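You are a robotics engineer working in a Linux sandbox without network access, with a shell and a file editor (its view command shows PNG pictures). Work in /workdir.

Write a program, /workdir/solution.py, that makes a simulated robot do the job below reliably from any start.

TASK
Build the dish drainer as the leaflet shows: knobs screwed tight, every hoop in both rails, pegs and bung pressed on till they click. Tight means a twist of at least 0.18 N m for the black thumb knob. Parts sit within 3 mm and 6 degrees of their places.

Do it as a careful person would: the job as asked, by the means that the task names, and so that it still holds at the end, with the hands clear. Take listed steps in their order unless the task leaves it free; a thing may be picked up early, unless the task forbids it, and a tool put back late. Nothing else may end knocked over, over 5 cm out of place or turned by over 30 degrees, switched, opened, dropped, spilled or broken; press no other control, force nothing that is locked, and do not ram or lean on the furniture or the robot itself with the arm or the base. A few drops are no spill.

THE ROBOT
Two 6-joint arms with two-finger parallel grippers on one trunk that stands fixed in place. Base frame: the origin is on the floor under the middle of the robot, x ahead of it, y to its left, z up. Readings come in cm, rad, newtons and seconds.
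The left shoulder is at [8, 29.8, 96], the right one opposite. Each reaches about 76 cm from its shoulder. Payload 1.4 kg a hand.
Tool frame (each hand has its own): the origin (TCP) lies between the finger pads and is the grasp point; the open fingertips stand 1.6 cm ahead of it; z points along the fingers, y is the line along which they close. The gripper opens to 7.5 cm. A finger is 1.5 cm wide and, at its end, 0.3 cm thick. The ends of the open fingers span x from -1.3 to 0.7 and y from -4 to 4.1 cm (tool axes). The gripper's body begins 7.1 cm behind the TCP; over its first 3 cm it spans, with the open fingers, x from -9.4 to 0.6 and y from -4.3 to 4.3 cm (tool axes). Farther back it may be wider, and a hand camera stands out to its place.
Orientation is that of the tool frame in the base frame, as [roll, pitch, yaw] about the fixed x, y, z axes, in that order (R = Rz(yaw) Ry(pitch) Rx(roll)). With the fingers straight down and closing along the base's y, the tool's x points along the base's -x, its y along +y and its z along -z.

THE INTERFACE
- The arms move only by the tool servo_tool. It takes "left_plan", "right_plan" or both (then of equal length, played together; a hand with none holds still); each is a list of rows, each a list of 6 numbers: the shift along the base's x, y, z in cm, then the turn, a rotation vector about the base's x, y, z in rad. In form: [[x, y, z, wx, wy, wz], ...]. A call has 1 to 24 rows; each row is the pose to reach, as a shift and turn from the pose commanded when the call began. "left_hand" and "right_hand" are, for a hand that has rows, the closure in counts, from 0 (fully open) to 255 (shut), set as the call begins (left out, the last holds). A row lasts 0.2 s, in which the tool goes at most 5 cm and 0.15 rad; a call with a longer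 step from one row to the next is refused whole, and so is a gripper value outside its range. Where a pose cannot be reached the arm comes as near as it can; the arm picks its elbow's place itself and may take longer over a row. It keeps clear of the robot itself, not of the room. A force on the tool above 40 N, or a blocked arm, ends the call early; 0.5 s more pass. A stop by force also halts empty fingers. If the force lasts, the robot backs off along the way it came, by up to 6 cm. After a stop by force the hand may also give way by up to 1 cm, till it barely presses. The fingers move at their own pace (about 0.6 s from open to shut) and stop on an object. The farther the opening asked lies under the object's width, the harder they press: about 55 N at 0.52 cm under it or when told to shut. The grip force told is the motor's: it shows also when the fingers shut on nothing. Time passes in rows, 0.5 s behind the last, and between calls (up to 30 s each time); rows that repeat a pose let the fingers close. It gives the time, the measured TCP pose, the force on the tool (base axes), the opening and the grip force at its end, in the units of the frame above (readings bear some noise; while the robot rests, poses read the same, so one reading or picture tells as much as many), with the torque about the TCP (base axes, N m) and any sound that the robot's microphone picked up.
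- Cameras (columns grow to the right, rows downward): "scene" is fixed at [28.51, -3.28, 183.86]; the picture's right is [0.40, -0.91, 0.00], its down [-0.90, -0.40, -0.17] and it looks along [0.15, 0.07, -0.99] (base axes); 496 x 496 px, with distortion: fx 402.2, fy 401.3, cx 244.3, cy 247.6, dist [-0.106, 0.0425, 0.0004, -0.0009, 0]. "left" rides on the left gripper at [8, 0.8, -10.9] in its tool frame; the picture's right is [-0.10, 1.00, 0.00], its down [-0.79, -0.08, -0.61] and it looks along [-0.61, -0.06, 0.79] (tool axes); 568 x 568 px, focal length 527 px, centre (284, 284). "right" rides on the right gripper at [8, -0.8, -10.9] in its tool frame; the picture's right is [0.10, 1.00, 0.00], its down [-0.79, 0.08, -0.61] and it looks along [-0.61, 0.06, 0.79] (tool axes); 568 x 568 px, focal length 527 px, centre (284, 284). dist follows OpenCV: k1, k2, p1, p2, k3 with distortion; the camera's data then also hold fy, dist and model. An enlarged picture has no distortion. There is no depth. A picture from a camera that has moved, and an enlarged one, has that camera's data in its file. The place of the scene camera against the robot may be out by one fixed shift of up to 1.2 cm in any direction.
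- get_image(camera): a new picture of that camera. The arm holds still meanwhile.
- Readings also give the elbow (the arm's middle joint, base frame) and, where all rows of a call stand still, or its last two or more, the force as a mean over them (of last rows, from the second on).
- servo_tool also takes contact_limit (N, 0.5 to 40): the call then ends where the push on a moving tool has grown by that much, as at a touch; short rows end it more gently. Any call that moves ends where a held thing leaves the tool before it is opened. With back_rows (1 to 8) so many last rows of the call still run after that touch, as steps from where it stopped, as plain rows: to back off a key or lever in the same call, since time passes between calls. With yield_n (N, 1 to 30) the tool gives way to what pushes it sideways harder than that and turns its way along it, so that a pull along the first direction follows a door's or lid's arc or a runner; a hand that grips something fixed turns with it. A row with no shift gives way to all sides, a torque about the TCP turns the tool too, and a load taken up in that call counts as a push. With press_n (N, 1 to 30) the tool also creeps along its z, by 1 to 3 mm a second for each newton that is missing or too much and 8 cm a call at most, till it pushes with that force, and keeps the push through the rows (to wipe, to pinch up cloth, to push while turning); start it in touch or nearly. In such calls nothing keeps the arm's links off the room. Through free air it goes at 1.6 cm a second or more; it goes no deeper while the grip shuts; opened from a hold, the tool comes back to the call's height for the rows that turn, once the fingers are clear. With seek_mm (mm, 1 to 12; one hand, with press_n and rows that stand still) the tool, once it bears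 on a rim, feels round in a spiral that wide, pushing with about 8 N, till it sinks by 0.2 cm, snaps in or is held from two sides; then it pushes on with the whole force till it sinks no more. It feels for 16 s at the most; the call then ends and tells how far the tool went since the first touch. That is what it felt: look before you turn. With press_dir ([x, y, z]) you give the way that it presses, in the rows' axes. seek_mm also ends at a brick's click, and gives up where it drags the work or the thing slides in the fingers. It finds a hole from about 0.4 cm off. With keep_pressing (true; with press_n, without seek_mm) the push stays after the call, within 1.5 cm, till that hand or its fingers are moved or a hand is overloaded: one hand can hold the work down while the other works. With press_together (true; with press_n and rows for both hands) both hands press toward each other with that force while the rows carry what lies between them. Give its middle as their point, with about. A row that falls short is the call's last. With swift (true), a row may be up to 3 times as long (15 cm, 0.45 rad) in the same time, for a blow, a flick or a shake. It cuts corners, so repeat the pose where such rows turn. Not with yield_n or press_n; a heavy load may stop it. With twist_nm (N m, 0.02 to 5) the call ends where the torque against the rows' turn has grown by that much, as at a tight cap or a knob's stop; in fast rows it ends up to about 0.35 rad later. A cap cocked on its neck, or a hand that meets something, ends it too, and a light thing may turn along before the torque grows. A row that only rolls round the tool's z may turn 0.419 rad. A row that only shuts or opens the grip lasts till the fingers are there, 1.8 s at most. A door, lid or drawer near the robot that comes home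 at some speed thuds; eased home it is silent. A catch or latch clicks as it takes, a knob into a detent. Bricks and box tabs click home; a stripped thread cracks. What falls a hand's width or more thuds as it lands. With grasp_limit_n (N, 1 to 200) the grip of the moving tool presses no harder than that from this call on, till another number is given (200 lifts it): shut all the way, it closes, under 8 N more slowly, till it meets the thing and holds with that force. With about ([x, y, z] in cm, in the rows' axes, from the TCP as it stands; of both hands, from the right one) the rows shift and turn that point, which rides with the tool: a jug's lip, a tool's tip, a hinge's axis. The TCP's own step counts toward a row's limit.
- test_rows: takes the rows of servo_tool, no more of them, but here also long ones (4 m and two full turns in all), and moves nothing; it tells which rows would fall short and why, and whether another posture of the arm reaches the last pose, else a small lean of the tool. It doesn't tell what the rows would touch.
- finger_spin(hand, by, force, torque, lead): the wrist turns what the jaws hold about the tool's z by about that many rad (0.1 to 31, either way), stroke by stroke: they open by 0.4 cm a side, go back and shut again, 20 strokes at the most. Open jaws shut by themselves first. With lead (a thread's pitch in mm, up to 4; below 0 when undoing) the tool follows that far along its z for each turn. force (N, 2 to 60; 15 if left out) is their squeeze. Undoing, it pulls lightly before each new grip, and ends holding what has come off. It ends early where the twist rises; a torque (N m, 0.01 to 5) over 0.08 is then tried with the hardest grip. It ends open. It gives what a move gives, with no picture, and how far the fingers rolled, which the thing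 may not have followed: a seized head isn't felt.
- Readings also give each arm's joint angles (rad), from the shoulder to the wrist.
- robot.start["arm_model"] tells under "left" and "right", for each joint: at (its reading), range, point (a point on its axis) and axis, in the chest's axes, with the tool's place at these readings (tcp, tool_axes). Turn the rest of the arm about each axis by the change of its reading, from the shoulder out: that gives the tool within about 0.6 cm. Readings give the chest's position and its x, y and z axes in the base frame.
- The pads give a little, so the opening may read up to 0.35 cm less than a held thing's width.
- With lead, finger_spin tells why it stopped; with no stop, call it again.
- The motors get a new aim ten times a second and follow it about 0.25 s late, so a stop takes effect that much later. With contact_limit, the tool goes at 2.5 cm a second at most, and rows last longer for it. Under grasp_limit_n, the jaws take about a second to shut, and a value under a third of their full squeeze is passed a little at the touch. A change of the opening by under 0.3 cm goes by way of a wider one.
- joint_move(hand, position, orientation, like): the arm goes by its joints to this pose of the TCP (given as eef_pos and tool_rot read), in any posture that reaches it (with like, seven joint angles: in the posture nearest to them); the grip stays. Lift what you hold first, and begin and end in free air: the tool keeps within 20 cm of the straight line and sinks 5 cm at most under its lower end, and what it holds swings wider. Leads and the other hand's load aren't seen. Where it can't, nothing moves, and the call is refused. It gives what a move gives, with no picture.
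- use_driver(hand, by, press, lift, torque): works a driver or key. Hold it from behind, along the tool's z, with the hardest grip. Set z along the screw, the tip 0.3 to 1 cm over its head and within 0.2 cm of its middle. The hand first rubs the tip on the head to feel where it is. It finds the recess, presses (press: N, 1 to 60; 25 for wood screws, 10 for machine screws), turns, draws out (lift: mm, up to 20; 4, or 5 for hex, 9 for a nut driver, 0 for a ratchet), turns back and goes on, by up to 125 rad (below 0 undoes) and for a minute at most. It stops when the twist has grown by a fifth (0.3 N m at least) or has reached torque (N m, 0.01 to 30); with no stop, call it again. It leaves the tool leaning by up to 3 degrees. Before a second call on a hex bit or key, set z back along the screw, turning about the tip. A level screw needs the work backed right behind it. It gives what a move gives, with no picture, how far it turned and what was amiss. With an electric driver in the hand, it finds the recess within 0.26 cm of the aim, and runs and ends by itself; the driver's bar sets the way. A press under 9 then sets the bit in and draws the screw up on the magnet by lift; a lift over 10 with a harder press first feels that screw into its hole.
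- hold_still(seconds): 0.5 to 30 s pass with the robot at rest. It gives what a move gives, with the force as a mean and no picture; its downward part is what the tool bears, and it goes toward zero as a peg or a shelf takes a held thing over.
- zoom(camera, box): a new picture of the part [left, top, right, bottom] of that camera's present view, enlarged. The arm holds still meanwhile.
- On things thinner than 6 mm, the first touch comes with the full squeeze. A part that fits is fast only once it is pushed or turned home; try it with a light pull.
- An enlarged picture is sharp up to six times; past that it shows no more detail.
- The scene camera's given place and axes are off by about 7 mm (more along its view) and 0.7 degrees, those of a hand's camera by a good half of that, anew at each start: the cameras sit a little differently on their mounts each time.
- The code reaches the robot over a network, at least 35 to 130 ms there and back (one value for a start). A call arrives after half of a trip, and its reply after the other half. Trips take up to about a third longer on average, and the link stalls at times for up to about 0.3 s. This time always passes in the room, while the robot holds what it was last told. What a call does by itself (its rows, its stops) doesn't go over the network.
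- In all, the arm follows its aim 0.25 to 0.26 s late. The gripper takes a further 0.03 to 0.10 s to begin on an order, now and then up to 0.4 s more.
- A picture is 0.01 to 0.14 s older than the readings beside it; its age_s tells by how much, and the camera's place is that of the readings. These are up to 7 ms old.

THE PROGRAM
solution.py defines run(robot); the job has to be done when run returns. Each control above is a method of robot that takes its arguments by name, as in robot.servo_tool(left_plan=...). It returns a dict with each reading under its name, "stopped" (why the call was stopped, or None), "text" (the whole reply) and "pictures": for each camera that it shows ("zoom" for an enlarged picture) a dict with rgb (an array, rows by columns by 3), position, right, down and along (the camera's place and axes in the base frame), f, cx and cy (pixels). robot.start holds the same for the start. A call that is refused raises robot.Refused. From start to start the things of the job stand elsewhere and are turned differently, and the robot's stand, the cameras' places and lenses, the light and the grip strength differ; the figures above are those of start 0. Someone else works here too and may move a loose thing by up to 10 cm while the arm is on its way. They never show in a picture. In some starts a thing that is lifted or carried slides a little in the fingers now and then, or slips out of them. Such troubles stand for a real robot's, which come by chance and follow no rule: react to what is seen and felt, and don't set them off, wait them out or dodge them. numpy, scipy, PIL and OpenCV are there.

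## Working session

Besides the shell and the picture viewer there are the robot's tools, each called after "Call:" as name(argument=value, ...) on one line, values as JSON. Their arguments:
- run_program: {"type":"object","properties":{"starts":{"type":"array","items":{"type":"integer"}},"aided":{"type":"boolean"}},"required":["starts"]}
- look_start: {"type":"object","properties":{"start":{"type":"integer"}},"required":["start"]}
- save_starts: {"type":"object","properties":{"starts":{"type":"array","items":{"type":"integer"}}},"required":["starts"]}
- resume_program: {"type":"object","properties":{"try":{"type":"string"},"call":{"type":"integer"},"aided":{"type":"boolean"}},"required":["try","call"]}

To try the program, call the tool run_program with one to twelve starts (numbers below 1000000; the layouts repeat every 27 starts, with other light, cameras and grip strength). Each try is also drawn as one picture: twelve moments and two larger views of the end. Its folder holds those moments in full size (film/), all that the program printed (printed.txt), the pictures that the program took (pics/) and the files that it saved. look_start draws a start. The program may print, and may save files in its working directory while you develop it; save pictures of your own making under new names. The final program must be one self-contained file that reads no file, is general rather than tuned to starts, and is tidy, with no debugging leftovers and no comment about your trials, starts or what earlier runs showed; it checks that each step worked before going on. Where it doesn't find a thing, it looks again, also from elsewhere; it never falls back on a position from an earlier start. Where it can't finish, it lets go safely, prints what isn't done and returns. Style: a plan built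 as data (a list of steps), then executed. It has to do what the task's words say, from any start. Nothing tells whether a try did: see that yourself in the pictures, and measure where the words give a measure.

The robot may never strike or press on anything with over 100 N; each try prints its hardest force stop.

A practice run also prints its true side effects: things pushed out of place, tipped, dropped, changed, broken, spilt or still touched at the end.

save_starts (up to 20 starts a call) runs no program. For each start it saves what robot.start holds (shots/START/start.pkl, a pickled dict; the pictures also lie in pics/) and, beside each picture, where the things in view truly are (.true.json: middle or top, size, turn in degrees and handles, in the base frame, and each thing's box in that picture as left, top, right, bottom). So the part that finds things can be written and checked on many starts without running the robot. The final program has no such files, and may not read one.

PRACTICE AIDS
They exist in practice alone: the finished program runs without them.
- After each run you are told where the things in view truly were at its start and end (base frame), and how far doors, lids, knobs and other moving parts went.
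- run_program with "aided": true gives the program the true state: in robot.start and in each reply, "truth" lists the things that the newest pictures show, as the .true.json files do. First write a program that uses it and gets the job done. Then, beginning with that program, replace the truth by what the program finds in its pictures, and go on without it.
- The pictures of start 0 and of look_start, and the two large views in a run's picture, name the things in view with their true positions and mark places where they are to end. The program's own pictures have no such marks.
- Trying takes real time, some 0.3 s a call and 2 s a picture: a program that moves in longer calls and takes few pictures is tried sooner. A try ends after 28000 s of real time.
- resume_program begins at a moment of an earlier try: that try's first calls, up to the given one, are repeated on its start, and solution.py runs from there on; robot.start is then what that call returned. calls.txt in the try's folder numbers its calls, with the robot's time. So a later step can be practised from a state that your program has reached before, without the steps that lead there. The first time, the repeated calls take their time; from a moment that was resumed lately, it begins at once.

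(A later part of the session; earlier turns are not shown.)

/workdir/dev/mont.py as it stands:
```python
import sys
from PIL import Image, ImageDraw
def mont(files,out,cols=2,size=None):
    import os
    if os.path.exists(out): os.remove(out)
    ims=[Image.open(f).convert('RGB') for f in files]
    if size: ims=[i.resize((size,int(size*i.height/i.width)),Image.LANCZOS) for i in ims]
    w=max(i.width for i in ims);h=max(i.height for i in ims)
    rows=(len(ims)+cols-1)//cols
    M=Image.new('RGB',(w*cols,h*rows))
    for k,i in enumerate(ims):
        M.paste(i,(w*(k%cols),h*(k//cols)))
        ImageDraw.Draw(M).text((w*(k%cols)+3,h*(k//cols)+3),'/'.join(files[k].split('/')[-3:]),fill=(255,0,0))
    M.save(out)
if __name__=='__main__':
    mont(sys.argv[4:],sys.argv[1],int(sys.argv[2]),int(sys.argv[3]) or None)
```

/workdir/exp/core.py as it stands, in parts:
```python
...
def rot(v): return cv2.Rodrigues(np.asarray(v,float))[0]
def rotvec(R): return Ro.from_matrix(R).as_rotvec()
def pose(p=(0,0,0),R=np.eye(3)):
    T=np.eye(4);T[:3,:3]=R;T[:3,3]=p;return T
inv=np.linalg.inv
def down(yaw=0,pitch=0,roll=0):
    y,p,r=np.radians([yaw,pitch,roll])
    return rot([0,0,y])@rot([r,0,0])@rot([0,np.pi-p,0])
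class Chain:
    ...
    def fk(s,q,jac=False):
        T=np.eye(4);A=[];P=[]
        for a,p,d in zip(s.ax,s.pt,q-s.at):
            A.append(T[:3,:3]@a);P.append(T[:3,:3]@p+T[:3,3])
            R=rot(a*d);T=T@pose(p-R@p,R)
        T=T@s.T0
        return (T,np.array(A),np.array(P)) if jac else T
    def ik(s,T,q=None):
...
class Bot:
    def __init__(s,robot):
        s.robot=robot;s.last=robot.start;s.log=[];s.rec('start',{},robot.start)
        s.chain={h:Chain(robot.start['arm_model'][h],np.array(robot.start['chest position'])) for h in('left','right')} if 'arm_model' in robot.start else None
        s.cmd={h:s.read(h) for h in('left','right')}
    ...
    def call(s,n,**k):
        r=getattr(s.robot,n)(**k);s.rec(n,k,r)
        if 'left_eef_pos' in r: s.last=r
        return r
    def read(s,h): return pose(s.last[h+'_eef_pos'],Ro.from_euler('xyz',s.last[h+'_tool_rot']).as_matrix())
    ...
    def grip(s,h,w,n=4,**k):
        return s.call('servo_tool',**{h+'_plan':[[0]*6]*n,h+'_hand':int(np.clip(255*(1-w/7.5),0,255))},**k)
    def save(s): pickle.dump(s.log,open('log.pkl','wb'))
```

View /workdir/tmp/a.png

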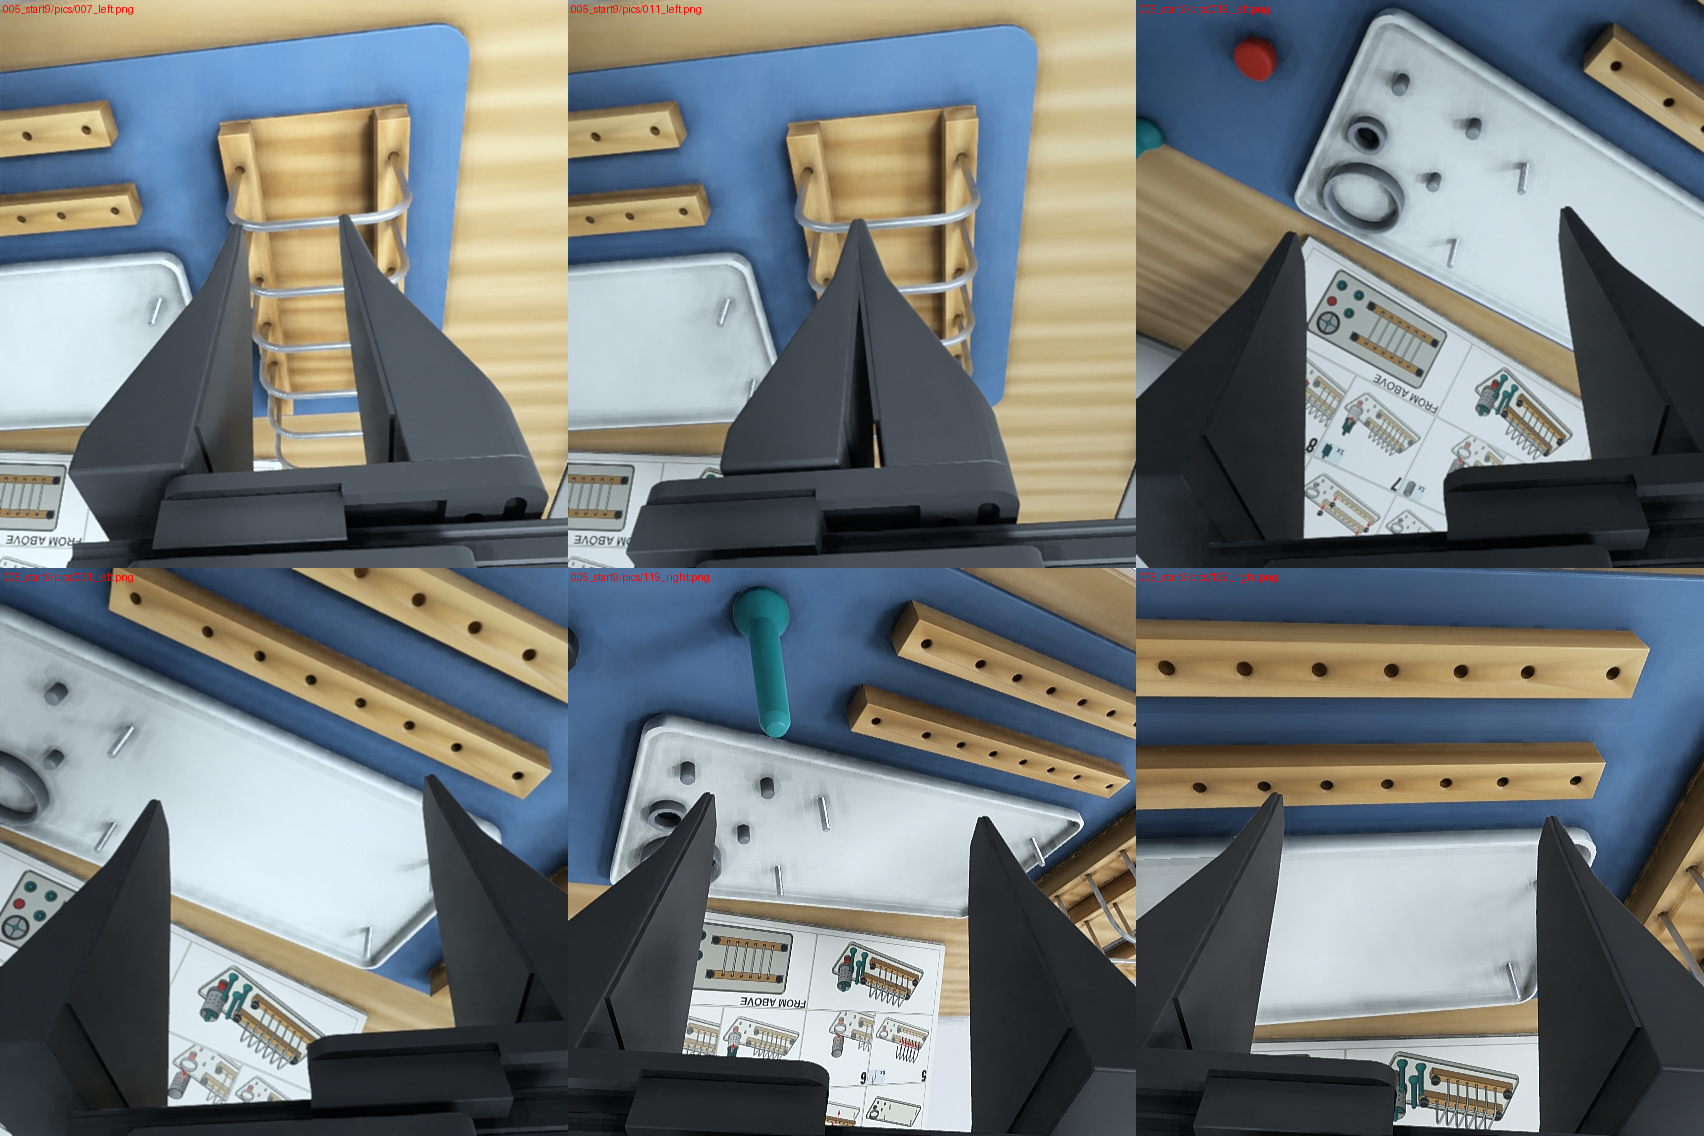

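```bash
cd /workdir; cat > dev/util.py <<'EOF'
import sys; sys.path.insert(0,'/workdir/exp')
from core import *
from scipy.optimize import least_squares
np.set_printoptions(suppress=True,precision=2,linewidth=170)
def views(run):
    log=pickle.load(open(f'/workdir/runs/{run}/log.pkl','rb'));out=[];last=log[0][2]
    for i,(n,k,r) in enumerate(log):
        if 'left_eef_pos' in r: last=r
        if n in('get_image','zoom'):
            p=list(r['pictures'].values())[0];h=k['camera']
            v=dict(i=i,h=h,rgb=cv2.imdecode(p['png'],1),f=p['f'],c=np.array([p['cx'],p['cy']]),C=pose(p['position'],Ro.from_matrix(np.array([p['right'],p['down'],p['along']]).T).as_matrix()),last=last,p=p,k=k)
            if h!='scene':
                v['T']=pose(last[h+'_eef_pos'],Ro.from_euler('xyz',last[h+'_tool_rot']).as_matrix());v['q']=np.array(last[h+'_joint angles'])[[0,1,3,4,5,6]];v['w']=last[h+'_gripper_width']
            out.append(v)
    return log,out
def proj(v,P,C=None):
    C=v['C'] if C is None else C
    X=(np.asarray(P,float)-C[:3,3])@C[:3,:3]
    return X[...,:2]/X[...,2:]*v['f']+v['c']-.5
EOF
cat > dev/cal1.py <<'EOF'
from util import *
def holes(rgb):
    g=rgb[...,0].astype(np.float32)
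    bg=cv2.morphologyEx(cv2.GaussianBlur(g,(0,0),1),cv2.MORPH_CLOSE,cv2.getStructuringElement(cv2.MORPH_ELLIPSE,(25,25)))
    m=(g<.62*bg).astype(np.uint8)
    n,l,st,ce=cv2.connectedComponentsWithStats(m);out=[]
    for i in range(1,n):
        x,y,w,h,a=st[i]
        if a<12 or a>900 or a<.5*w*h or x<4 or y<4 or x+w>563 or y+h>563: continue
        ring=np.concatenate([rgb[y-2,x:x+w],rgb[y+h+1,x:x+w],rgb[y:y+h,x-2],rgb[y:y+h,x+w+1]]).astype(float)
        if (ring[:,0]>ring[:,2]*1.15).mean()>.95: out.append(ce[i])
    return np.array(out).reshape(-1,2)
H=np.array([[x,9.3+y,76.7] for x in(31.4,37.4) for y in(-11.5,-7.5,-4.5,-1.5,1.5,4.5,7.5,11.5)])
if __name__=='__main__':
  for run in('005_start9','005_start36'):
    log,V=views(run)
    for v in V:
        d=holes(v['rgb'])
        if len(d)<9: continue
        u=proj(v,H);best=None
        for a in d:
            for k,b in enumerate(u):
                if np.linalg.norm(a-b)>90: continue
                ra=np.r_[(a-v['c'])/v['f'],1];rb=np.r_[(b-v['c'])/v['f'],1]
                C=v['C']@pose(R=rot(np.cross(ra,rb)/np.linalg.norm(ra)/np.linalg.norm(rb)))
                D=np.linalg.norm(d[:,None]-proj(v,H,C)[None],axis=2)
                s=np.minimum(D.min(1),15).sum()
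                if best is None or s<best[0]: best=(s,C)
        C=best[1]
        for th in(15,8,3):
            D=np.linalg.norm(d[:,None]-proj(v,H,C)[None],axis=2);ok=D.min(1)<th;j=D.argmin(1)[ok]
            if ok.sum()<5: break
            r=least_squares(lambda x:(proj(v,H[j],C@pose(x[:3],rot(x[3:])))-d[ok]).ravel(),np.zeros(6));C=C@pose(r.x[:3],rot(r.x[3:]))
        if ok.sum()<9: continue
        Tt=C@inv(v['C'])@v['T'];E=inv(v['T'])@Tt
        print(v['i'],v['h'][0],ok.sum(),'%.2f'%np.std(r.fun),'q',v['q'],'dp',Tt[:3,3]-v['T'][:3,3],'rot tool',np.degrees(rotvec(E[:3,:3])).round(1),'w',np.degrees(v['T'][:3,:3]@rotvec(E[:3,:3])).round(1))
EOF
cd dev; python3 cal1.py | sed 's/  */ /g'
```

```text
22 l 11 0.07 q [ 0.66 0.46 1.23 1.45 1.74 -0.23] dp [-0.34 0.12 0.15] rot tool [0.5 0.5 0.1] w [0.1 0.8 0. ]
26 l 11 0.06 q [0.58 0.13 1.89 0.86 1.57 1.06] dp [-0.12 0.11 0.23] rot tool [-0.6 0.6 0.4] w [ 0.4 0.7 -0.5]
28 l 14 0.07 q [0.66 0.47 1.39 1.35 1.64 1.16] dp [ 0.14 -0.09 0.25] rot tool [-0.2 0.6 0.1] w [-0.1 0.6 -0. ]
30 l 12 0.06 q [0.51 0.29 1.7 1.02 1.41 0.96] dp [0.06 0.1 0.35] rot tool [-0.5 0.6 0. ] w [ 0.2 0.7 -0.2]
32 l 13 0.06 q [0.5 0.3 1.69 1.02 1.41 0.95] dp [-0.11 0.04 0.39] rot tool [-0.3 0.5 0.3] w [ 0.1 0.5 -0.4]
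34 l 13 0.08 q [0.51 0.29 1.71 1.02 1.41 0.95] dp [0.05 0.13 0.34] rot tool [-0.5 0.5 0. ] w [ 0.2 0.6 -0.1]
36 l 13 0.07 q [0.5 0.29 1.7 1.02 1.41 0.94] dp [-0.09 -0.02 0.4 ] rot tool [-0.3 0.6 0.3] w [ 0.1 0.6 -0.5]
38 l 12 0.08 q [0.52 0.3 1.69 1.02 1.41 0.95] dp [0.07 0.15 0.39] rot tool [-0.4 0.6 0.1] w [ 0.1 0.7 -0.2]
40 l 11 0.06 q [0.74 0.25 1.88 0.76 1.61 0.96] dp [-0.18 0.21 0.09] rot tool [-0.5 0.7 0.5] w [ 0.5 0.7 -0.5]
46 l 9 0.07 q [0.76 0.32 1.54 1.11 1.66 0.49] dp [-0.28 0.15 0.11] rot tool [-0.2 1. 0.5] w [ 0.5 0.9 -0.4]
54 l 11 0.09 q [ 0.43 0.37 1.45 1.11 1.41 -1.2 ] dp [-0.27 0.44 0.19] rot tool [ 0.8 -0.1 0.3] w [ 0. 0.7 -0.5]
60 l 9 0.08 q [-0.06 0.09 2.14 0.61 1.13 -1.35] dp [-0.32 0.39 0.22] rot tool [ 0.5 -0.4 -0.1] w [-0.5 0.3 -0.3]
66 l 12 0.06 q [ 0.55 -0.11 2.2 0.82 1.8 -0.15] dp [-0.42 0.1 0.17] rot tool [0.7 0.6 0.5] w [-0. 0.9 -0.5]
68 l 12 0.09 q [0.51 0.55 1.19 1.48 1.51 1.2 ] dp [ 0.2 -0.16 0.36] rot tool [-0.2 0.5 0.4] w [-0.2 0.5 -0.4]
74 l 12 0.06 q [0.34 0.35 1.54 1.26 1.45 0.57] dp [-0.07 -0.13 0.43] rot tool [0.3 0.4 0.4] w [-0.4 0.2 -0.5]
78 l 10 0.07 q [-0.01 0.29 1.88 0.84 1.23 -0.71] dp [-0.3 0.2 0.43] rot tool [ 0.7 -0.3 0. ] w [-0.7 0.2 -0.2]
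80 l 13 0.17 q [ 0.02 0.24 1.77 1.04 1.1 -0.88] dp [-0.29 0.33 0.35] rot tool [ 0.6 -0.4 -0.2] w [-0.7 0.2 0. ]
98 r 14 0.15 q [ 0.43 0.78 1.05 1.21 1.11 -1.08] dp [ 0.06 -1.74 -0.53] rot tool [-3.6 2.9 0.2] w [-2.7 3.4 1.8]
100 r 14 0.12 q [ 0.61 -0.14 2.1 0.74 1.45 0.32] dp [-0.2 -1.7 -0.99] rot tool [ 2.1 4.9 -1.4] w [-4. 3.5 1.6]
102 r 11 0.13 q [0.91 0.82 0.88 1.22 1.56 0.44] dp [ 0.21 -2.3 -0.47] rot tool [ 2.8 5. -2.1] w [-5. 2.7 2. ]
106 r 12 0.16 q [ 0.6 0.65 1.21 1.11 1.35 -0.83] dp [ 0.22 -2.08 -0.38] rot tool [-3. 4.2 -0.9] w [-3.8 3.1 1.7]
130 r 11 0.10 q [0.87 0.77 1.09 1.05 1.46 0.43] dp [ 0.32 -2.4 -0.59] rot tool [ 3. 5. -1.3] w [-5. 2.8 1.8]
132 r 16 0.09 q [0.95 0.85 0.74 1.43 1.62 0.93] dp [ 0.27 -2.13 -0.39] rot tool [ 4.7 3. -2.2] w [-5. 2.8 1.9]
22 l 11 0.05 q [ 0.66 0.46 1.23 1.45 1.74 -0.23] dp [-0.25 0.23 -0.27] rot tool [ 0.9 0.7 -0.6] w [-0.1 1. 0.7]
26 l 11 0.06 q [0.58 0.14 1.88 0.86 1.57 1.06] dp [-0.45 0.07 -0.27] rot tool [-0.4 0.7 -0.2] w [0. 0.8 0.1]
28 l 14 0.07 q [0.66 0.46 1.4 1.34 1.64 1.16] dp [-0.24 0. -0.17] rot tool [-0.2 0.7 -0.7] w [-0.2 0.7 0.7]
30 l 14 0.06 q [0.51 0.3 1.7 1.02 1.41 0.96] dp [-0.41 0.06 -0.15] rot tool [-0.3 0.6 -0.6] w [-0. 0.8 0.5]
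32 l 13 0.06 q [0.5 0.3 1.69 1.02 1.41 0.95] dp [-0.45 -0.01 -0.11] rot tool [-0.3 0.7 -0.5] w [-0.1 0.8 0.3]
34 l 14 0.07 q [0.51 0.28 1.72 1.02 1.41 0.95] dp [-0.33 0.15 -0.16] rot tool [-0.2 0.7 -0.7] w [-0.1 0.9 0.5]
36 l 14 0.09 q [0.5 0.29 1.71 1.02 1.41 0.95] dp [-0.49 -0.03 -0.13] rot tool [-0.2 0.6 -0.4] w [-0.1 0.7 0.3]
38 l 14 0.06 q [0.51 0.29 1.7 1.02 1.41 0.95] dp [-0.34 0.15 -0.1 ] rot tool [-0.2 0.5 -0.7] w [-0. 0.7 0.5]
40 l 13 0.08 q [0.74 0.24 1.89 0.76 1.61 0.96] dp [-0.4 0.22 -0.38] rot tool [-0.5 0.8 -0.2] w [0.2 0.9 0.2]
46 l 9 0.08 q [0.75 0.32 1.54 1.11 1.66 0.49] dp [-0.5 0.18 -0.35] rot tool [-0.1 0.9 -0.2] w [0.3 0.8 0.3]
52 l 10 0.08 q [0.72 0.31 1.65 1.1 1.79 0.86] dp [-0.45 0.09 -0.31] rot tool [-0.3 0.9 -0.1] w [0.1 0.9 0.2]
54 l 11 0.11 q [ 0.43 0.38 1.44 1.12 1.41 -1.2 ] dp [-0.25 0.21 -0.16] rot tool [ 0.7 -0.1 -0.4] w [-0.1 0.8 0.2]
56 l 9 0.06 q [-0.05 0.1 2.11 0.62 1.13 -1.35] dp [-0.28 0.13 -0.12] rot tool [ 0.5 -0.6 -0.7] w [-0.8 0.6 0.3]
58 l 9 0.06 q [-0.05 0.11 2.1 0.62 1.13 -1.35] dp [-0.24 0.14 -0.11] rot tool [ 0.5 -0.6 -0.7] w [-0.8 0.6 0.3]
60 l 10 0.42 q [-0.05 0.09 2.13 0.62 1.13 -1.35] dp [-0.22 0.01 -0.27] rot tool [ 0.7 -0.7 -0.7] w [-1. 0.7 0.1]
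62 l 9 0.08 q [-0.07 0.1 2.12 0.62 1.13 -1.36] dp [-0.26 -0.04 -0.15] rot tool [ 0.6 -0.7 -0.5] w [-0.9 0.5 0. ]
64 l 9 0.06 q [-0.04 0.1 2.12 0.61 1.13 -1.35] dp [-0.26 0.2 -0.08] rot tool [ 0.3 -0.6 -0.7] w [-0.8 0.5 0.4]
66 l 12 0.07 q [ 0.55 -0.11 2.2 0.82 1.79 -0.15] dp [-0.47 0.17 -0.23] rot tool [ 0.9 0.4 -0.1] w [-0.4 0.9 0. ]
68 l 12 0.09 q [0.51 0.55 1.19 1.48 1.51 1.21] dp [-0.26 -0.16 -0.09] rot tool [-0.2 0.6 -0.4] w [-0.2 0.6 0.4]
74 l 13 0.06 q [0.34 0.35 1.54 1.27 1.45 0.57] dp [-0.47 -0.1 -0.01] rot tool [ 0.5 0.3 -0.3] w [-0.5 0.2 0.3]
78 l 10 0.09 q [-0.01 0.29 1.87 0.84 1.23 -0.7 ] dp [-0.36 0.06 -0.05] rot tool [ 0.8 -0.3 -0.6] w [-0.9 0.5 0.4]
80 l 13 0.09 q [ 0.01 0.24 1.78 1.03 1.1 -0.9 ] dp [-0.32 0.17 -0.1 ] rot tool [ 0.6 -0.5 -0.9] w [-0.8 0.5 0.6]
96 r 9 0.12 q [ 0.57 0.64 1.13 1.24 1.75 -1.09] dp [ 0.6 -1.83 -0.18] rot tool [-4.4 2.5 -3.3] w [-3.4 4.4 2.3]
98 r 14 0.18 q [ 0.42 0.77 1.06 1.2 1.11 -1.09] dp [ 0.07 -1.66 -0.68] rot tool [-3.6 2.4 -0. ] w [-2.2 3.2 1.8]
100 r 14 0.09 q [ 0.61 -0.13 2.09 0.74 1.45 0.31] dp [-0.23 -1.66 -1.15] rot tool [ 2.1 4.4 -1.6] w [-3.9 2.9 1.7]
102 r 11 0.07 q [0.91 0.83 0.85 1.23 1.56 0.44] dp [ 0.12 -2.3 -0.63] rot tool [ 3. 4.4 -2.2] w [-4.9 2.2 2.1]
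130 r 13 0.07 q [0.87 0.76 1.1 1.04 1.45 0.43] dp [ 0.24 -2.39 -0.69] rot tool [ 3.2 4.5 -1.4] w [-4.9 2.2 1.7]
132 r 16 0.07 q [0.94 0.85 0.74 1.43 1.62 0.94] dp [ 0.22 -2.14 -0.49] rot tool [ 4.7 2.4 -2.3] w [-5. 2.3 1.9]
```

```bash
cd /workdir/dev; cat > cal2.py <<'EOF'
from util import *
from cal1 import holes,H
def model(ch,v,x):
    q=v['qf'];T,A,P=ch.fk(q,True)
    com=(T@[-4,0,-12,1])[:3]
    tq=np.einsum('ij,ij->i',A,np.cross(com-P,[0,0,-1]))/30
    dq=x[:6]+x[6:12]*tq+x[24:30]*v['dir']+x[30:36]*(q-[.5,.4,1.5,1.1,1.57,0])
    Tt=pose(x[18:21]*20,rot(x[21:24]))@pose(-ch.pt[0])@ch.fk(q+dq)
    return pose(ch.pt[0])@Tt@inv(v['T'])@v['C']@pose(x[12:15]*20,rot(x[15:18]))
names='off sag camp camr basep baser play gain'.split();sl=[slice(0,6),slice(6,12),slice(12,15),slice(15,18),slice(18,21),slice(21,24),slice(24,30),slice(30,36)]
for run in('005_start9','005_start36'):
    log,VV=views(run)
    for h in('left','right'):
        ch=Chain(log[0][2]['arm_model'][h],np.array(log[0][2]['chest position']))
        V=[v for v in VV if v['h']==h];pq=None
        for v in V:
            v['d']=holes(v['rgb']);q=ch.ik(v['T'],v['q']);v['qf']=v['q'] if q is None else q
            v['dir']=np.zeros(6) if pq is None else np.clip((v['qf']-pq)/.01,-1,1);pq=v['qf']
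        print('fk vs read',np.max([abs(ch.fk(v['q'])-v['T'])[:3,3].max() for v in V]))
        V=[v for v in V if len(v['d'])>=3]
        x=np.zeros(36)
        if h=='right':
            tg={98:([.06,-1.7,-.6],[-2.5,3.3,1.8]),100:([-.2,-1.7,-1],[-4,3.2,1.6]),102:([.2,-2.3,-.5],[-5,2.5,2]),132:([.25,-2.1,-.45],[-5,2.5,1.9])}
            def f(y):
                o=[]
                for v in V:
                    if v['i'] in tg:
                        Tt=model(ch,v,np.r_[y,np.zeros(30)])@inv(v['C'])@v['T']
                        o+=list(Tt[:3,3]-v['T'][:3,3]-tg[v['i']][0])+list(.5*(np.degrees(rotvec(Tt[:3,:3]@v['T'][:3,:3].T))-tg[v['i']][1]))
                return o
            r=least_squares(f,np.zeros(6));x[:6]=r.x
        for use in(['off','camp','camr'],['off','camp','camr','basep'],['off','camp','camr','basep','sag'],['off','camp','camr','basep','sag','play'],['off','camp','camr','basep','sag','baser'],names):
            idx=np.concatenate([np.arange(36)[sl[names.index(n)]] for n in use]);x[np.setdiff1d(np.arange(36),idx)]=0
            for th in((25,15,8) if len(use)==3 else (8,)):
                M=[]
                for v in V:
                    D=np.linalg.norm(v['d'][:,None]-proj(v,H,model(ch,v,x))[None],axis=2);ok=D.min(1)<th
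                    if ok.sum(): M.append((v,H[D.argmin(1)[ok]],v['d'][ok]))
                def f(y):
                    z=x.copy();z[idx]=y
                    return np.concatenate([(proj(v,P,model(ch,v,z))-d).ravel() for v,P,d in M]+[y/np.where(idx<6,.05,.01)])
                r=least_squares(f,x[idx],loss='soft_l1');x[idx]=r.x
            print(run,h,len(M),'rms %.2f'%np.std(r.fun[:-len(idx)]),' '.join(f"{n} {(x[sl[names.index(n)]]*(20 if n[-1]=='p' else 57.3))}" for n in use))
EOF
python3 cal2.py | sed 's/  */ /g'
```

```text
fk vs read 0.07042900448735168
005_start9 left 38 rms 1.78 off [-1.16 1.22 -0.52 0.41 -1.3 -0.95] camp [ 0.09 0.57 -0.61] camr [ 0.28 -0.53 0.03]
005_start9 left 38 rms 1.16 off [-0.19 0.54 0.26 0.61 -1.16 -0.18] camp [-0.25 0.51 -0.81] camr [ 0.13 -0.11 0.29] basep [ 0.84 0.26 -0.2 ]
005_start9 left 38 rms 0.99 off [-0.37 -1.03 0.58 0.56 -1.15 -0.3 ] camp [-0.23 0.05 -0.31] camr [ 0.03 -0.15 0.36] basep [0.78 0.14 0.17] sag [-0. 0.75 0.03 3.09 6.41 -0.01]
005_start9 left 38 rms 0.89 off [-0.37 -0.74 0.28 0.65 -1.14 -0.28] camp [-0.23 0.02 -0.34] camr [-0.05 -0.18 0.36] basep [0.74 0.16 0.17] sag [-0. 0.69 0.14 2.46 5.18 -0.02] play [-0.06 -0.04 -0.02 -0.03 -0.06 -0.04]
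005_start9 left 38 rms 0.94 off [-0.39 0.03 0.17 0.63 -1.12 -0.32] camp [-0.21 0. -0.29] camr [-0.01 -0.19 0.27] basep [ 0.47 0.11 -0.04] sag [0. 0.42 0. 3.2 6.75 0.01] baser [ 0.1 -0.94 0.02]
005_start9 left 38 rms 0.82 off [-0.39 1.25 -0.96 1.65 -1.09 -0.33] sag [-0. -0.33 0.19 1.28 3.03 -0.01] camp [-0.19 -0.04 -0.24] camr [-0.07 -0.24 0.23] basep [ 0.38 0.12 -0.43] baser [ 0.04 -1.29 0.02] play [-0.07 -0.05 -0.02 -0.04 -0.06 -0.02] gain [ 0.11 0.49 -0.08 -0.65 -0.5 -0.01]
fk vs read 0.07266912430839056
005_start9 right 24 rms 2.32 off [-2.09 1.76 -0.17 2.96 -0.23 -3.22] camp [ 0.07 0.32 -0.73] camr [ 0.43 -0.01 -1.02]
005_start9 right 23 rms 1.66 off [-0.58 1.4 -0.74 4.99 -0.13 -1.65] camp [ 0.26 0.05 -0.99] camr [ 0.17 0.01 -1.03] basep [ 1.78 -0.23 -0.47]
005_start9 right 30 rms 1.69 off [-0.16 2.33 -1.49 5.51 -0.02 -1.54] camp [ 0.23 0.05 -1. ] camr [ 0.14 0.03 -0.62] basep [ 2.09 -0.36 -0.41] sag [-0. -0.34 0.19 -0.05 0.09 -0.01]
005_start9 right 30 rms 1.15 off [-0.11 2.76 -2.41 5.98 0.06 -1.61] camp [ 0.17 -0.07 -0.94] camr [ 0.01 0.12 -0.5 ] basep [ 1.97 -0.47 -0.51] sag [ 0. -0.43 0.14 1.16 0.09 -0. ] play [-0.13 -0.05 0.04 -0.02 -0.08 -0.15]
005_start9 right 30 rms 1.67 off [-0.13 3.31 -1.79 5.46 -0.01 -1.46] camp [ 0.24 0.1 -0.99] camr [ 0.25 0.03 -0.68] basep [ 1.94 -0.43 -0.59] sag [ 0. -0.51 0.27 -0.09 0.31 -0.02] baser [ 0.41 -0.75 -0. ]
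005_start9 right 30 rms 1.09 off [ 0.07 3.68 -2.51 5.38 -0.06 -1.49] sag [-0. -1.64 0.68 1.02 0.19 -0.01] camp [ 0.19 -0.04 -1.03] camr [-0.06 0.1 -0.58] basep [ 1.85 -0.54 -0.49] baser [-0.71 0.05 0. ] play [-0.13 -0.05 0.04 -0.01 -0.08 -0.1 ] gain [-0.5 0.37 -0.37 -0.09 0.21 -0.08]
fk vs read 0.06505297118744124
005_start36 left 39 rms 1.45 off [-0.74 0.96 -0.1 0.28 -1.28 -0.5 ] camp [ 0.08 0.22 -0.31] camr [ 0.24 0.05 -0.31]
005_start36 left 39 rms 1.22 off [-0.16 0.53 0.45 0.33 -1.19 0.3 ] camp [-0.02 0.19 -0.43] camr [0.17 0.06 0.08] basep [ 0.52 0.14 -0.1 ]
005_start36 left 39 rms 1.09 off [-0.34 -0.92 0.31 0.09 -1.18 0.01] camp [-0.02 -0.21 -0.02] camr [ 0.05 0.09 -0.01] basep [0.45 0.02 0.3 ] sag [-0. 0.75 0.73 1.67 5.24 -0.01]
005_start36 left 39 rms 0.98 off [-0.36 -0.9 0.44 0.25 -1.15 -0.01] camp [-0.01 -0.22 -0.04] camr [-0. 0.06 -0.06] basep [0.41 0.03 0.24] sag [-0. 0.83 0.31 1.53 4.69 -0.04] play [-0.06 -0.06 -0.01 -0.02 -0.03 -0.05]
005_start36 left 39 rms 1.05 off [-0.38 -0.21 0.13 0.23 -1.17 -0.02] camp [ 0.02 -0.24 -0.05] camr [-0.03 0.03 -0.12] basep [ 0.21 -0.04 0.08] sag [-0. 0.48 0.5 1.79 4.94 0.02] baser [ 0.24 -0.67 0.02]
005_start36 left 39 rms 0.91 off [-0.43 0.49 0.05 0.78 -1.12 -0.16] sag [ 0. 0.14 -0.07 0.93 3.34 -0.02] camp [ 0.04 -0.26 -0.04] camr [-0.07 -0.01 -0.28] basep [ 0.1 -0.06 -0.2 ] baser [ 0.18 -1.03 0.02] play [-0.06 -0.06 -0.01 -0.03 -0.03 -0.03] gain [ 0.06 -0.08 -0.26 -0.53 -0.25 -0.03]
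fk vs read 0.07647028675737033
005_start36 right 23 rms 2.45 off [-1.95 1.82 -0.19 2.85 -0.11 -3.56] camp [ 0. 0.06 -0.73] camr [-0.09 -0.09 -0.75]
005_start36 right 23 rms 1.71 off [-0.34 1.4 -0.8 5.16 0.08 -1.58] camp [ 0.17 -0.31 -1.03] camr [-0.43 0.02 -1.06] basep [ 1.94 -0.12 -0.48]
005_start36 right 32 rms 1.79 off [ 0.02 2.52 -1.62 5.5 0.1 -1.52] camp [ 0.16 -0.29 -0.94] camr [-0.39 0.05 -0.68] basep [ 2.14 -0.37 -0.34] sag [-0. -0.45 0.24 0.15 -0.37 -0. ]
005_start36 right 32 rms 1.15 off [ 0.16 2.28 -2.27 6.17 0.25 -1.65] camp [ 0.11 -0.5 -0.84] camr [-0.65 0.09 -0.38] basep [ 2.17 -0.38 -0.52] sag [ 0. -0.28 0.16 1.15 -0.08 -0.02] play [-0.12 -0.06 0.05 -0. -0.14 -0.16]
005_start36 right 32 rms 1.77 off [-0.03 2.81 -1.75 5.55 0.09 -1.57] camp [ 0.15 -0.28 -0.94] camr [-0.37 0.06 -0.62] basep [ 1.97 -0.34 -0.55] sag [ 0. -0.52 0.24 0.08 -0.23 -0.01] baser [-0. -0.6 -0. ]
005_start36 right 32 rms 1.12 off [ 0.27 2.64 -2.42 5.67 0.14 -1.6 ] sag [ 0. -0.88 0.57 1.31 0.07 -0.02] camp [ 0.12 -0.44 -0.96] camr [-0.71 0.07 -0.39] basep [ 2.01 -0.47 -0.44] baser [-0.69 0.04 0.01] play [-0.12 -0.06 0.04 -0. -0.14 -0.11] gain [-0.38 0.37 0.09 0.37 0.27 -0.04]
```

```bash
cd /workdir/dev; cat > t.py <<'EOF'
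from util import *
import json
for s in range(17):
    st=pickle.load(open(f'../shots/{s}/start.pkl','rb'));o=[]
    for h in('right','left'):
        p=st['pictures'][h];v=dict(f=p['f'],c=np.array([p['cx'],p['cy']]),C=pose(p['position'],np.array([p['right'],p['down'],p['along']]).T))
        e=[]
        for t in json.load(open(f'../shots/{s}/pics/000_{h}.true.json'))['things']:
            if 'box' in t and 'knob' in t['name']:
                b=np.array(t['box'])
                if b.min()>0 and b.max()<567 and .8<(b[2]-b[0])/(b[3]-b[1])<1.25: e.append((b[:2]+b[2:])/2-proj(v,t['centre']))
        T=pose(st[h+'_eef_pos'],Ro.from_euler('xyz',st[h+'_tool_rot']).as_matrix())
        o.append((h,np.round(e).tolist(),(inv(T)@v['C'])[:3,3]))
    print(s,o)
print((inv(T)@v['C']).round(4).tolist())
EOF
python3 t.py
```

```text
0 [('right', [[-7.0, 18.0]], array([  8.  ,  -0.76, -10.93])), ('left', [], array([  8.09,   0.63, -10.99]))]
1 [('right', [[12.0, 2.0], [11.0, 7.0], [9.0, 4.0]], array([  8.02,  -0.73, -10.96])), ('left', [], array([  8.11,   0.68, -11.  ]))]
2 [('right', [], array([  8.08,  -0.78, -10.92])), ('left', [], array([  7.91,   0.63, -11.  ]))]
3 [('right', [[17.0, -2.0]], array([  7.99,  -0.77, -10.96])), ('left', [], array([  8.08,   0.69, -10.98]))]
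4 [('right', [[16.0, 21.0]], array([  7.96,  -0.83, -10.95])), ('left', [], array([  8.01,   1.  , -11.  ]))]
5 [('right', [[3.0, -15.0], [2.0, -18.0]], array([  8.04,  -0.81, -10.94])), ('left', [], array([  7.85,   0.79, -10.97]))]
6 [('right', [], array([  8.  ,  -0.78, -10.93])), ('left', [], array([  8.19,   0.82, -10.98]))]
7 [('right', [[-13.0, -18.0]], array([  7.99,  -0.79, -10.96])), ('left', [], array([  8.04,   0.94, -10.98]))]
8 [('right', [[29.0, 18.0]], array([  7.95,  -0.79, -10.94])), ('left', [], array([  8.17,   0.84, -11.  ]))]
9 [('right', [[-36.0, 33.0], [-34.0, 29.0], [-42.0, 28.0]], array([  8.06,  -0.73, -10.95])), ('left', [], array([  8.11,   0.68, -10.99]))]
10 [('right', [[-8.0, -20.0]], array([  8.01,  -0.78, -10.97])), ('left', [], array([  7.99,   0.9 , -11.  ]))]
11 [('right', [[29.0, -17.0], [31.0, -17.0], [28.0, -19.0]], array([  8.04,  -0.83, -10.97])), ('left', [], array([  7.86,   0.79, -11.  ]))]
12 [('right', [[43.0, 11.0]], array([  8.  ,  -0.75, -10.94])), ('left', [], array([  8.16,   0.67, -10.99]))]
13 [('right', [[-21.0, 21.0]], array([  7.95,  -0.81, -10.96])), ('left', [], array([  8.08,   0.98, -10.99]))]
14 [('right', [[7.0, -6.0], [10.0, -4.0], [6.0, -5.0], [12.0, -5.0]], array([  7.98,  -0.76, -10.93])), ('left', [], array([  8.19,   0.82, -11.01]))]
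15 [('right', [[13.0, -22.0]], array([  7.89,  -0.81, -10.79])), ('left', [], array([  7.85,   0.85, -11.01]))]
16 [('right', [], array([  8.  ,  -0.78, -10.94])), ('left', [], array([  8.11,   0.69, -11.02]))]
[[-0.0984, -0.7867, -0.6093, 8.1138], [0.9952, -0.078, -0.0599, 0.6913], [-0.0003, -0.6122, 0.7906, -11.019], [0.0, 0.0, 0.0, 1.0]]
```

```bash
cd /workdir
cat > exp/e3.py <<'EOF'
CAL={'left':dict(off=[-0.19,0.54,0.26,0.61,-1.16,-0.18],camp=[-0.25,0.51,-0.81],camr=[0.13,-0.11,0.29],basep=[0.84,0.26,-0.2]),
'right':dict(off=[-0.11,2.5,-2.2,5.98,0.06,-1.61],camp=[0.17,-0.07,-0.94],camr=[0.01,0.12,-0.5],basep=[1.97,-0.47,-0.51])}
def run(robot):
    b=Bot(robot);M={}
    for h in CAL:
        p=robot.start['pictures'][h];M[h]=inv(b.read(h))@pose(p['position'],np.array([p['right'],p['down'],p['along']]).T)
    def true(h,q):
        c=CAL[h];return pose(c['basep'])@b.chain[h].fk(q+np.radians(c['off']))@M[h]@pose(c['camp'],rot(np.radians(c['camr'])))@inv(M[h])
    def go(h,T,**k):
        G=T.copy()
        for i in range(3):
            q=b.chain[h].ik(G,b.q(h))
            if q is None: print('no ik',T[:3,3]);return
            G=G@inv(true(h,q))@T
        return b.go(h,G,**k)
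    def shot(h,*targets):
        b.call('get_image',camera=h);C=true(h,b.q(h))@M[h]
        for P,size in targets:
            X=(inv(C)@np.r_[P,1])[:3];u=X[:2]/X[2]*526.6+284;r=max(48,size/2/X[2]*526.6);u=np.clip(u,r,568-r)
            b.call('zoom',camera=h,box=[int(x) for x in(*(u-r),*(u+r))])
    try:
        go('left',pose([30,35,95],down()));go('right',pose([30,-35,95],down()))
        go('left',pose([36,35,92],down(0,10)));shot('left',([34.8,35.3,81],16),([34.8,30.3,77],4))
        go('left',pose([40,20,92],down(0,20)))
        go('left',pose([46,20,83],down(0,35)));shot('left',([46.9,20.8,77],6),([42.1,23,75.5],6))
        go('left',pose([46,20,92],down(0,20)));go('left',pose([36,12,97],down(0,0)))
        go('right',pose([44,-10,92],down(20,20)))
        go('right',pose([49,-9,83],down(0,25)));shot('right',([46,-11.5,75.7],5),([51,-11.5,75.7],6),([57,-11,75.7],10))
        go('right',pose([44,-10,92],down(20,20)))
        go('right',pose([40,-21,90],down(0,30)));go('right',pose([42,-21.5,81],down(0,35)));shot('right',([38.9,-20.8,75.6],5),([49,-21,75.6],6))
        go('right',pose([40,-21,92],down(0,30)));go('right',pose([36,-29,88],down(0,35)));shot('right',([42.2,-28.4,78.7],12),([56.3,-33.9,79.6],13))
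        go('right',pose([26,-20,92],down(0,35)));go('right',pose([26,-14,86],down(20,35)));shot('right',([33.9,-11,79.4],12))
        go('right',pose([30,-25,97],down(0,0)));go('right',pose([38,-16,106],down(90,50)))
        shot('right',([36,12,99],10));b.grip('left',0);shot('right',([36,12,99],10));b.grip('left',3)
        go('left',pose([36,12,97],down(-90,0)));shot('right',([36,12,99],10))
        go('right',pose([30,-35,97],down(0,0)))
        go('left',pose([42.3,10,85],down(-90,0)));b.grip('left',2.5);go('left',pose([42.3,10,76.9],down(-90,0)),v=1);shot('left')
        r=b.grip('left',0);print(r['left_gripper_width'],r['left_contact_force']);shot('left')
        for x in(41,39,37,35):
            r=go('left',pose([x,10,77.0],down(-90,0)),v=.5);print(r['left_contact_force'],r['left_torque'],r['truth'][0])
        shot('left');b.grip('left',2);go('left',pose([35,10,90],down(-90,0)))
    finally: b.save()
EOF
cat exp/core.py exp/e3.py > solution.py
```

```text
(no output)
```

Call:
run_program(starts=[9], aided=true)

```text
start 9: the program ran to its end; ended at 60 s after 59 calls; force stops 0; side effects: none; picture: runs/006_start9/film.png
truly, at the start (base frame, cm): drainer base middle [51.9, 4.3, 76.5], turned -90.0 degrees; beech rail middle [31.4, 9.3, 75.7], turned -90.0 degrees; beech rail middle [37.4, 9.3, 75.7], turned -90.0 degrees; wire hoop middle [34.8, 35.3, 80.2], turned -90.0 degrees; wire hoop middle [39.4, 35.3, 80.2], turned -90.0 degrees; wire hoop middle [44.0, 35.3, 80.2], turned -90.0 degrees; wire hoop middle [48.6, 35.3, 80.2], turned -90.0 degrees; wire hoop middle [53.2, 35.3, 80.2], turned -90.0 degrees; wire hoop middle [57.8, 35.3, 80.2], turned -90.0 degrees; cutlery cup middle [42.2, -28.4, 78.7], turned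 -179.0 degrees; cutlery divider middle [56.3, -33.9, 79.6], turned -48.0 degrees; black thumb knob middle [27.1, -41.4, 74.9], turned 160.0 degrees; black thumb knob middle [44.6, -48.1, 74.9], turned -126.0 degrees; black thumb knob middle [28.8, -17.3, 75.6], turned -133.0 degrees; black thumb knob middle [38.9, -20.8, 75.6], turned 5.0 degrees; glass peg middle [33.9, -11.0, 79.4], turned 144.0 degrees
truly, at the end (base frame, cm): drainer base middle [47.8, 4.2, 76.5], turned -88.0 degrees; beech rail middle [31.4, 9.3, 75.7], turned -90.0 degrees; beech rail middle [34.6, 9.2, 75.7], turned -90.0 degrees; wire hoop middle [34.8, 35.3, 80.2], turned -90.0 degrees; wire hoop middle [39.4, 35.3, 80.2], turned -90.0 degrees; wire hoop middle [44.0, 35.3, 80.2], turned -90.0 degrees; wire hoop middle [48.6, 35.3, 80.2], turned -90.0 degrees; wire hoop middle [53.2, 35.3, 80.2], turned -90.0 degrees; wire hoop middle [57.8, 35.3, 80.2], turned -90.0 degrees; cutlery cup middle [42.2, -28.4, 78.7], turned -180.0 degrees; cutlery divider middle [56.3, -33.9, 79.6], turned -48.0 degrees; black thumb knob middle [27.1, -41.4, 74.9], turned 160.0 degrees; black thumb knob middle [44.6, -48.1, 74.9], turned -126.0 degrees; black thumb knob middle [28.8, -17.3, 75.6], turned -133.0 degrees; black thumb knob middle [38.9, -20.8, 75.6], turned 5.0 degrees; glass peg middle [33.9, -11.0, 79.4], turned 144.0 degrees
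0.38 [1.5, 0.1, 7.1]
[9.4, -2.3, 4.4] [-0.02, 0.64, 0.08] {'name': 'drainer base', 'centre': [51.9, 4.3, 76.5], 'size': [39.6, 19.6, 3.7], 'yaw': -90.0, 'tilt': 0, 'foot_top_z': [74.7, 78.4]}
[15.0, -1.3, 0.5] [-0.07, 0.56, 0.19] {'name': 'drainer base', 'centre': [51.9, 4.3, 76.5], 'size': [39.6, 19.6, 3.7], 'yaw': -90.0, 'tilt': 0, 'foot_top_z': [74.7, 78.4]}
[13.1, -1.3, 0.4] [-0.01, 0.56, 0.45] {'name': 'drainer base', 'centre': [50.1, 4.6, 76.5], 'size': [39.6, 19.6, 3.7], 'yaw': -88.0, 'tilt': 0, 'foot_top_z': [74.7, 78.4]}
[12.6, -2.9, 1.2] [0.22, 0.68, 0.42] {'name': 'drainer base', 'centre': [48.0, 4.2, 76.5], 'size': [39.6, 19.6, 3.7], 'yaw': -89.0, 'tilt': 0, 'foot_top_z': [74.7, 78.4]}
```

```bash
cd /workdir; ls runs/006_start9/pics/*.png | xargs -n1 basename | tr '\n' ' '; python3 dev/mont.py tmp/a.png 4 440 $(ls runs/006_start9/pics/*zoom.png | head -12)
```

```text
000_left.png 000_right.png 000_scene.png 004_left.png 005_zoom.png 006_zoom.png 010_left.png 011_zoom.png 012_zoom.png 018_right.png 019_zoom.png 020_zoom.png 021_zoom.png 026_right.png 027_zoom.png 028_zoom.png 031_right.png 032_zoom.png 033_zoom.png 037_right.png 038_zoom.png 042_right.png 043_zoom.png 045_right.png 046_zoom.png 050_right.png 051_zoom.png 057_left.png 060_left.png 066_left.png 
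```

View /workdir/tmp/a.png

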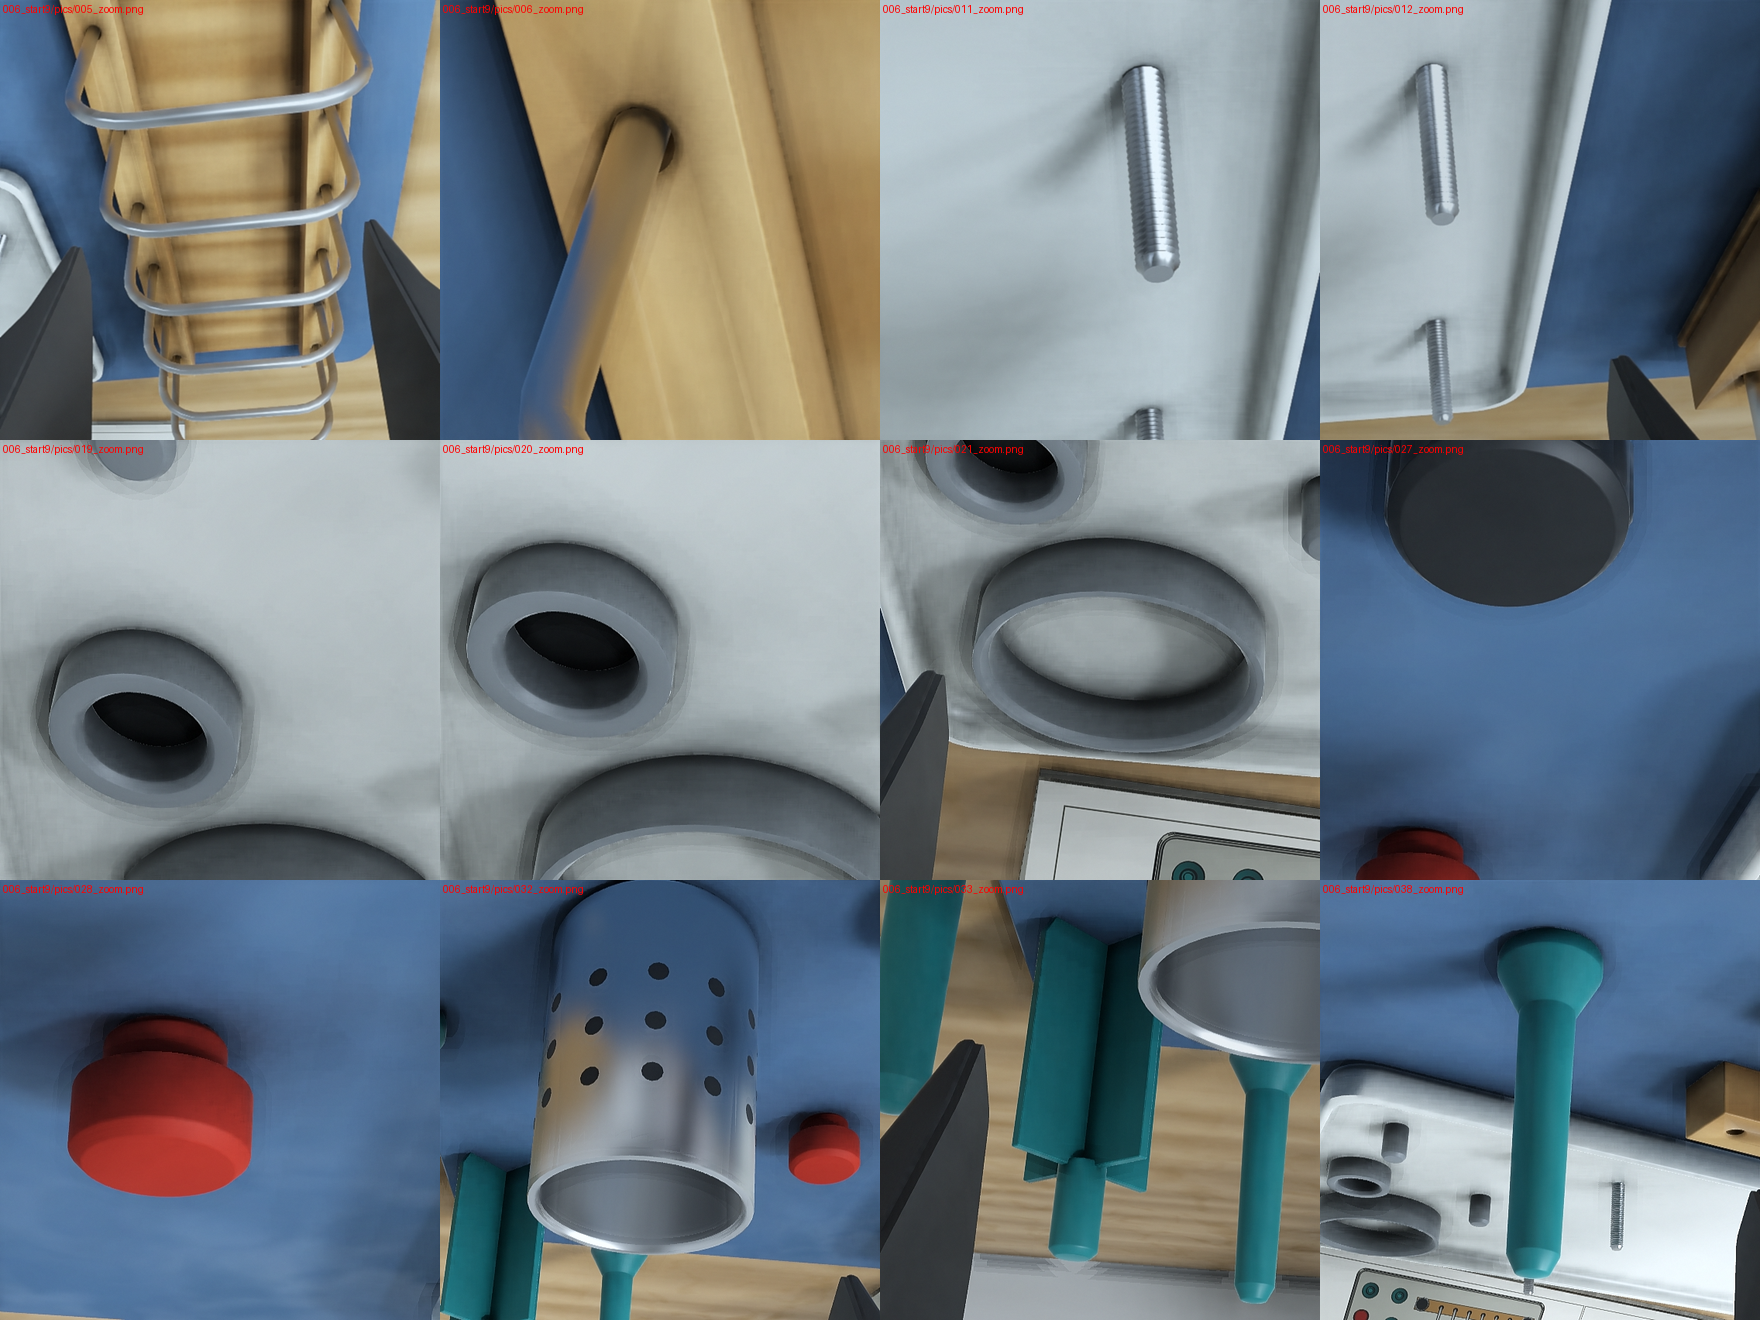

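```bash
cd /workdir; python3 dev/mont.py tmp/a.png 3 500 runs/006_start9/pics/{042_right,046_zoom,050_right,051_zoom,060_left,066_left}.png; cd dev; python3 - <<'EOF'
from util import *
log,V=views('006_start9')
for n,k,r in log[-14:]:
    if n=='servo_tool': print(np.array(k['left_plan'][-1]),r['left_eef_pos'],r['left_tool_rot'],r['left_joint angles'],r['left_contact_force'],r['left_gripper_width'],r['left_grasp_force'])
EOF
```

```text
Traceback (most recent call last):
  File "<stdin>", line 4, in <module>
KeyError: 'left_plan'
```

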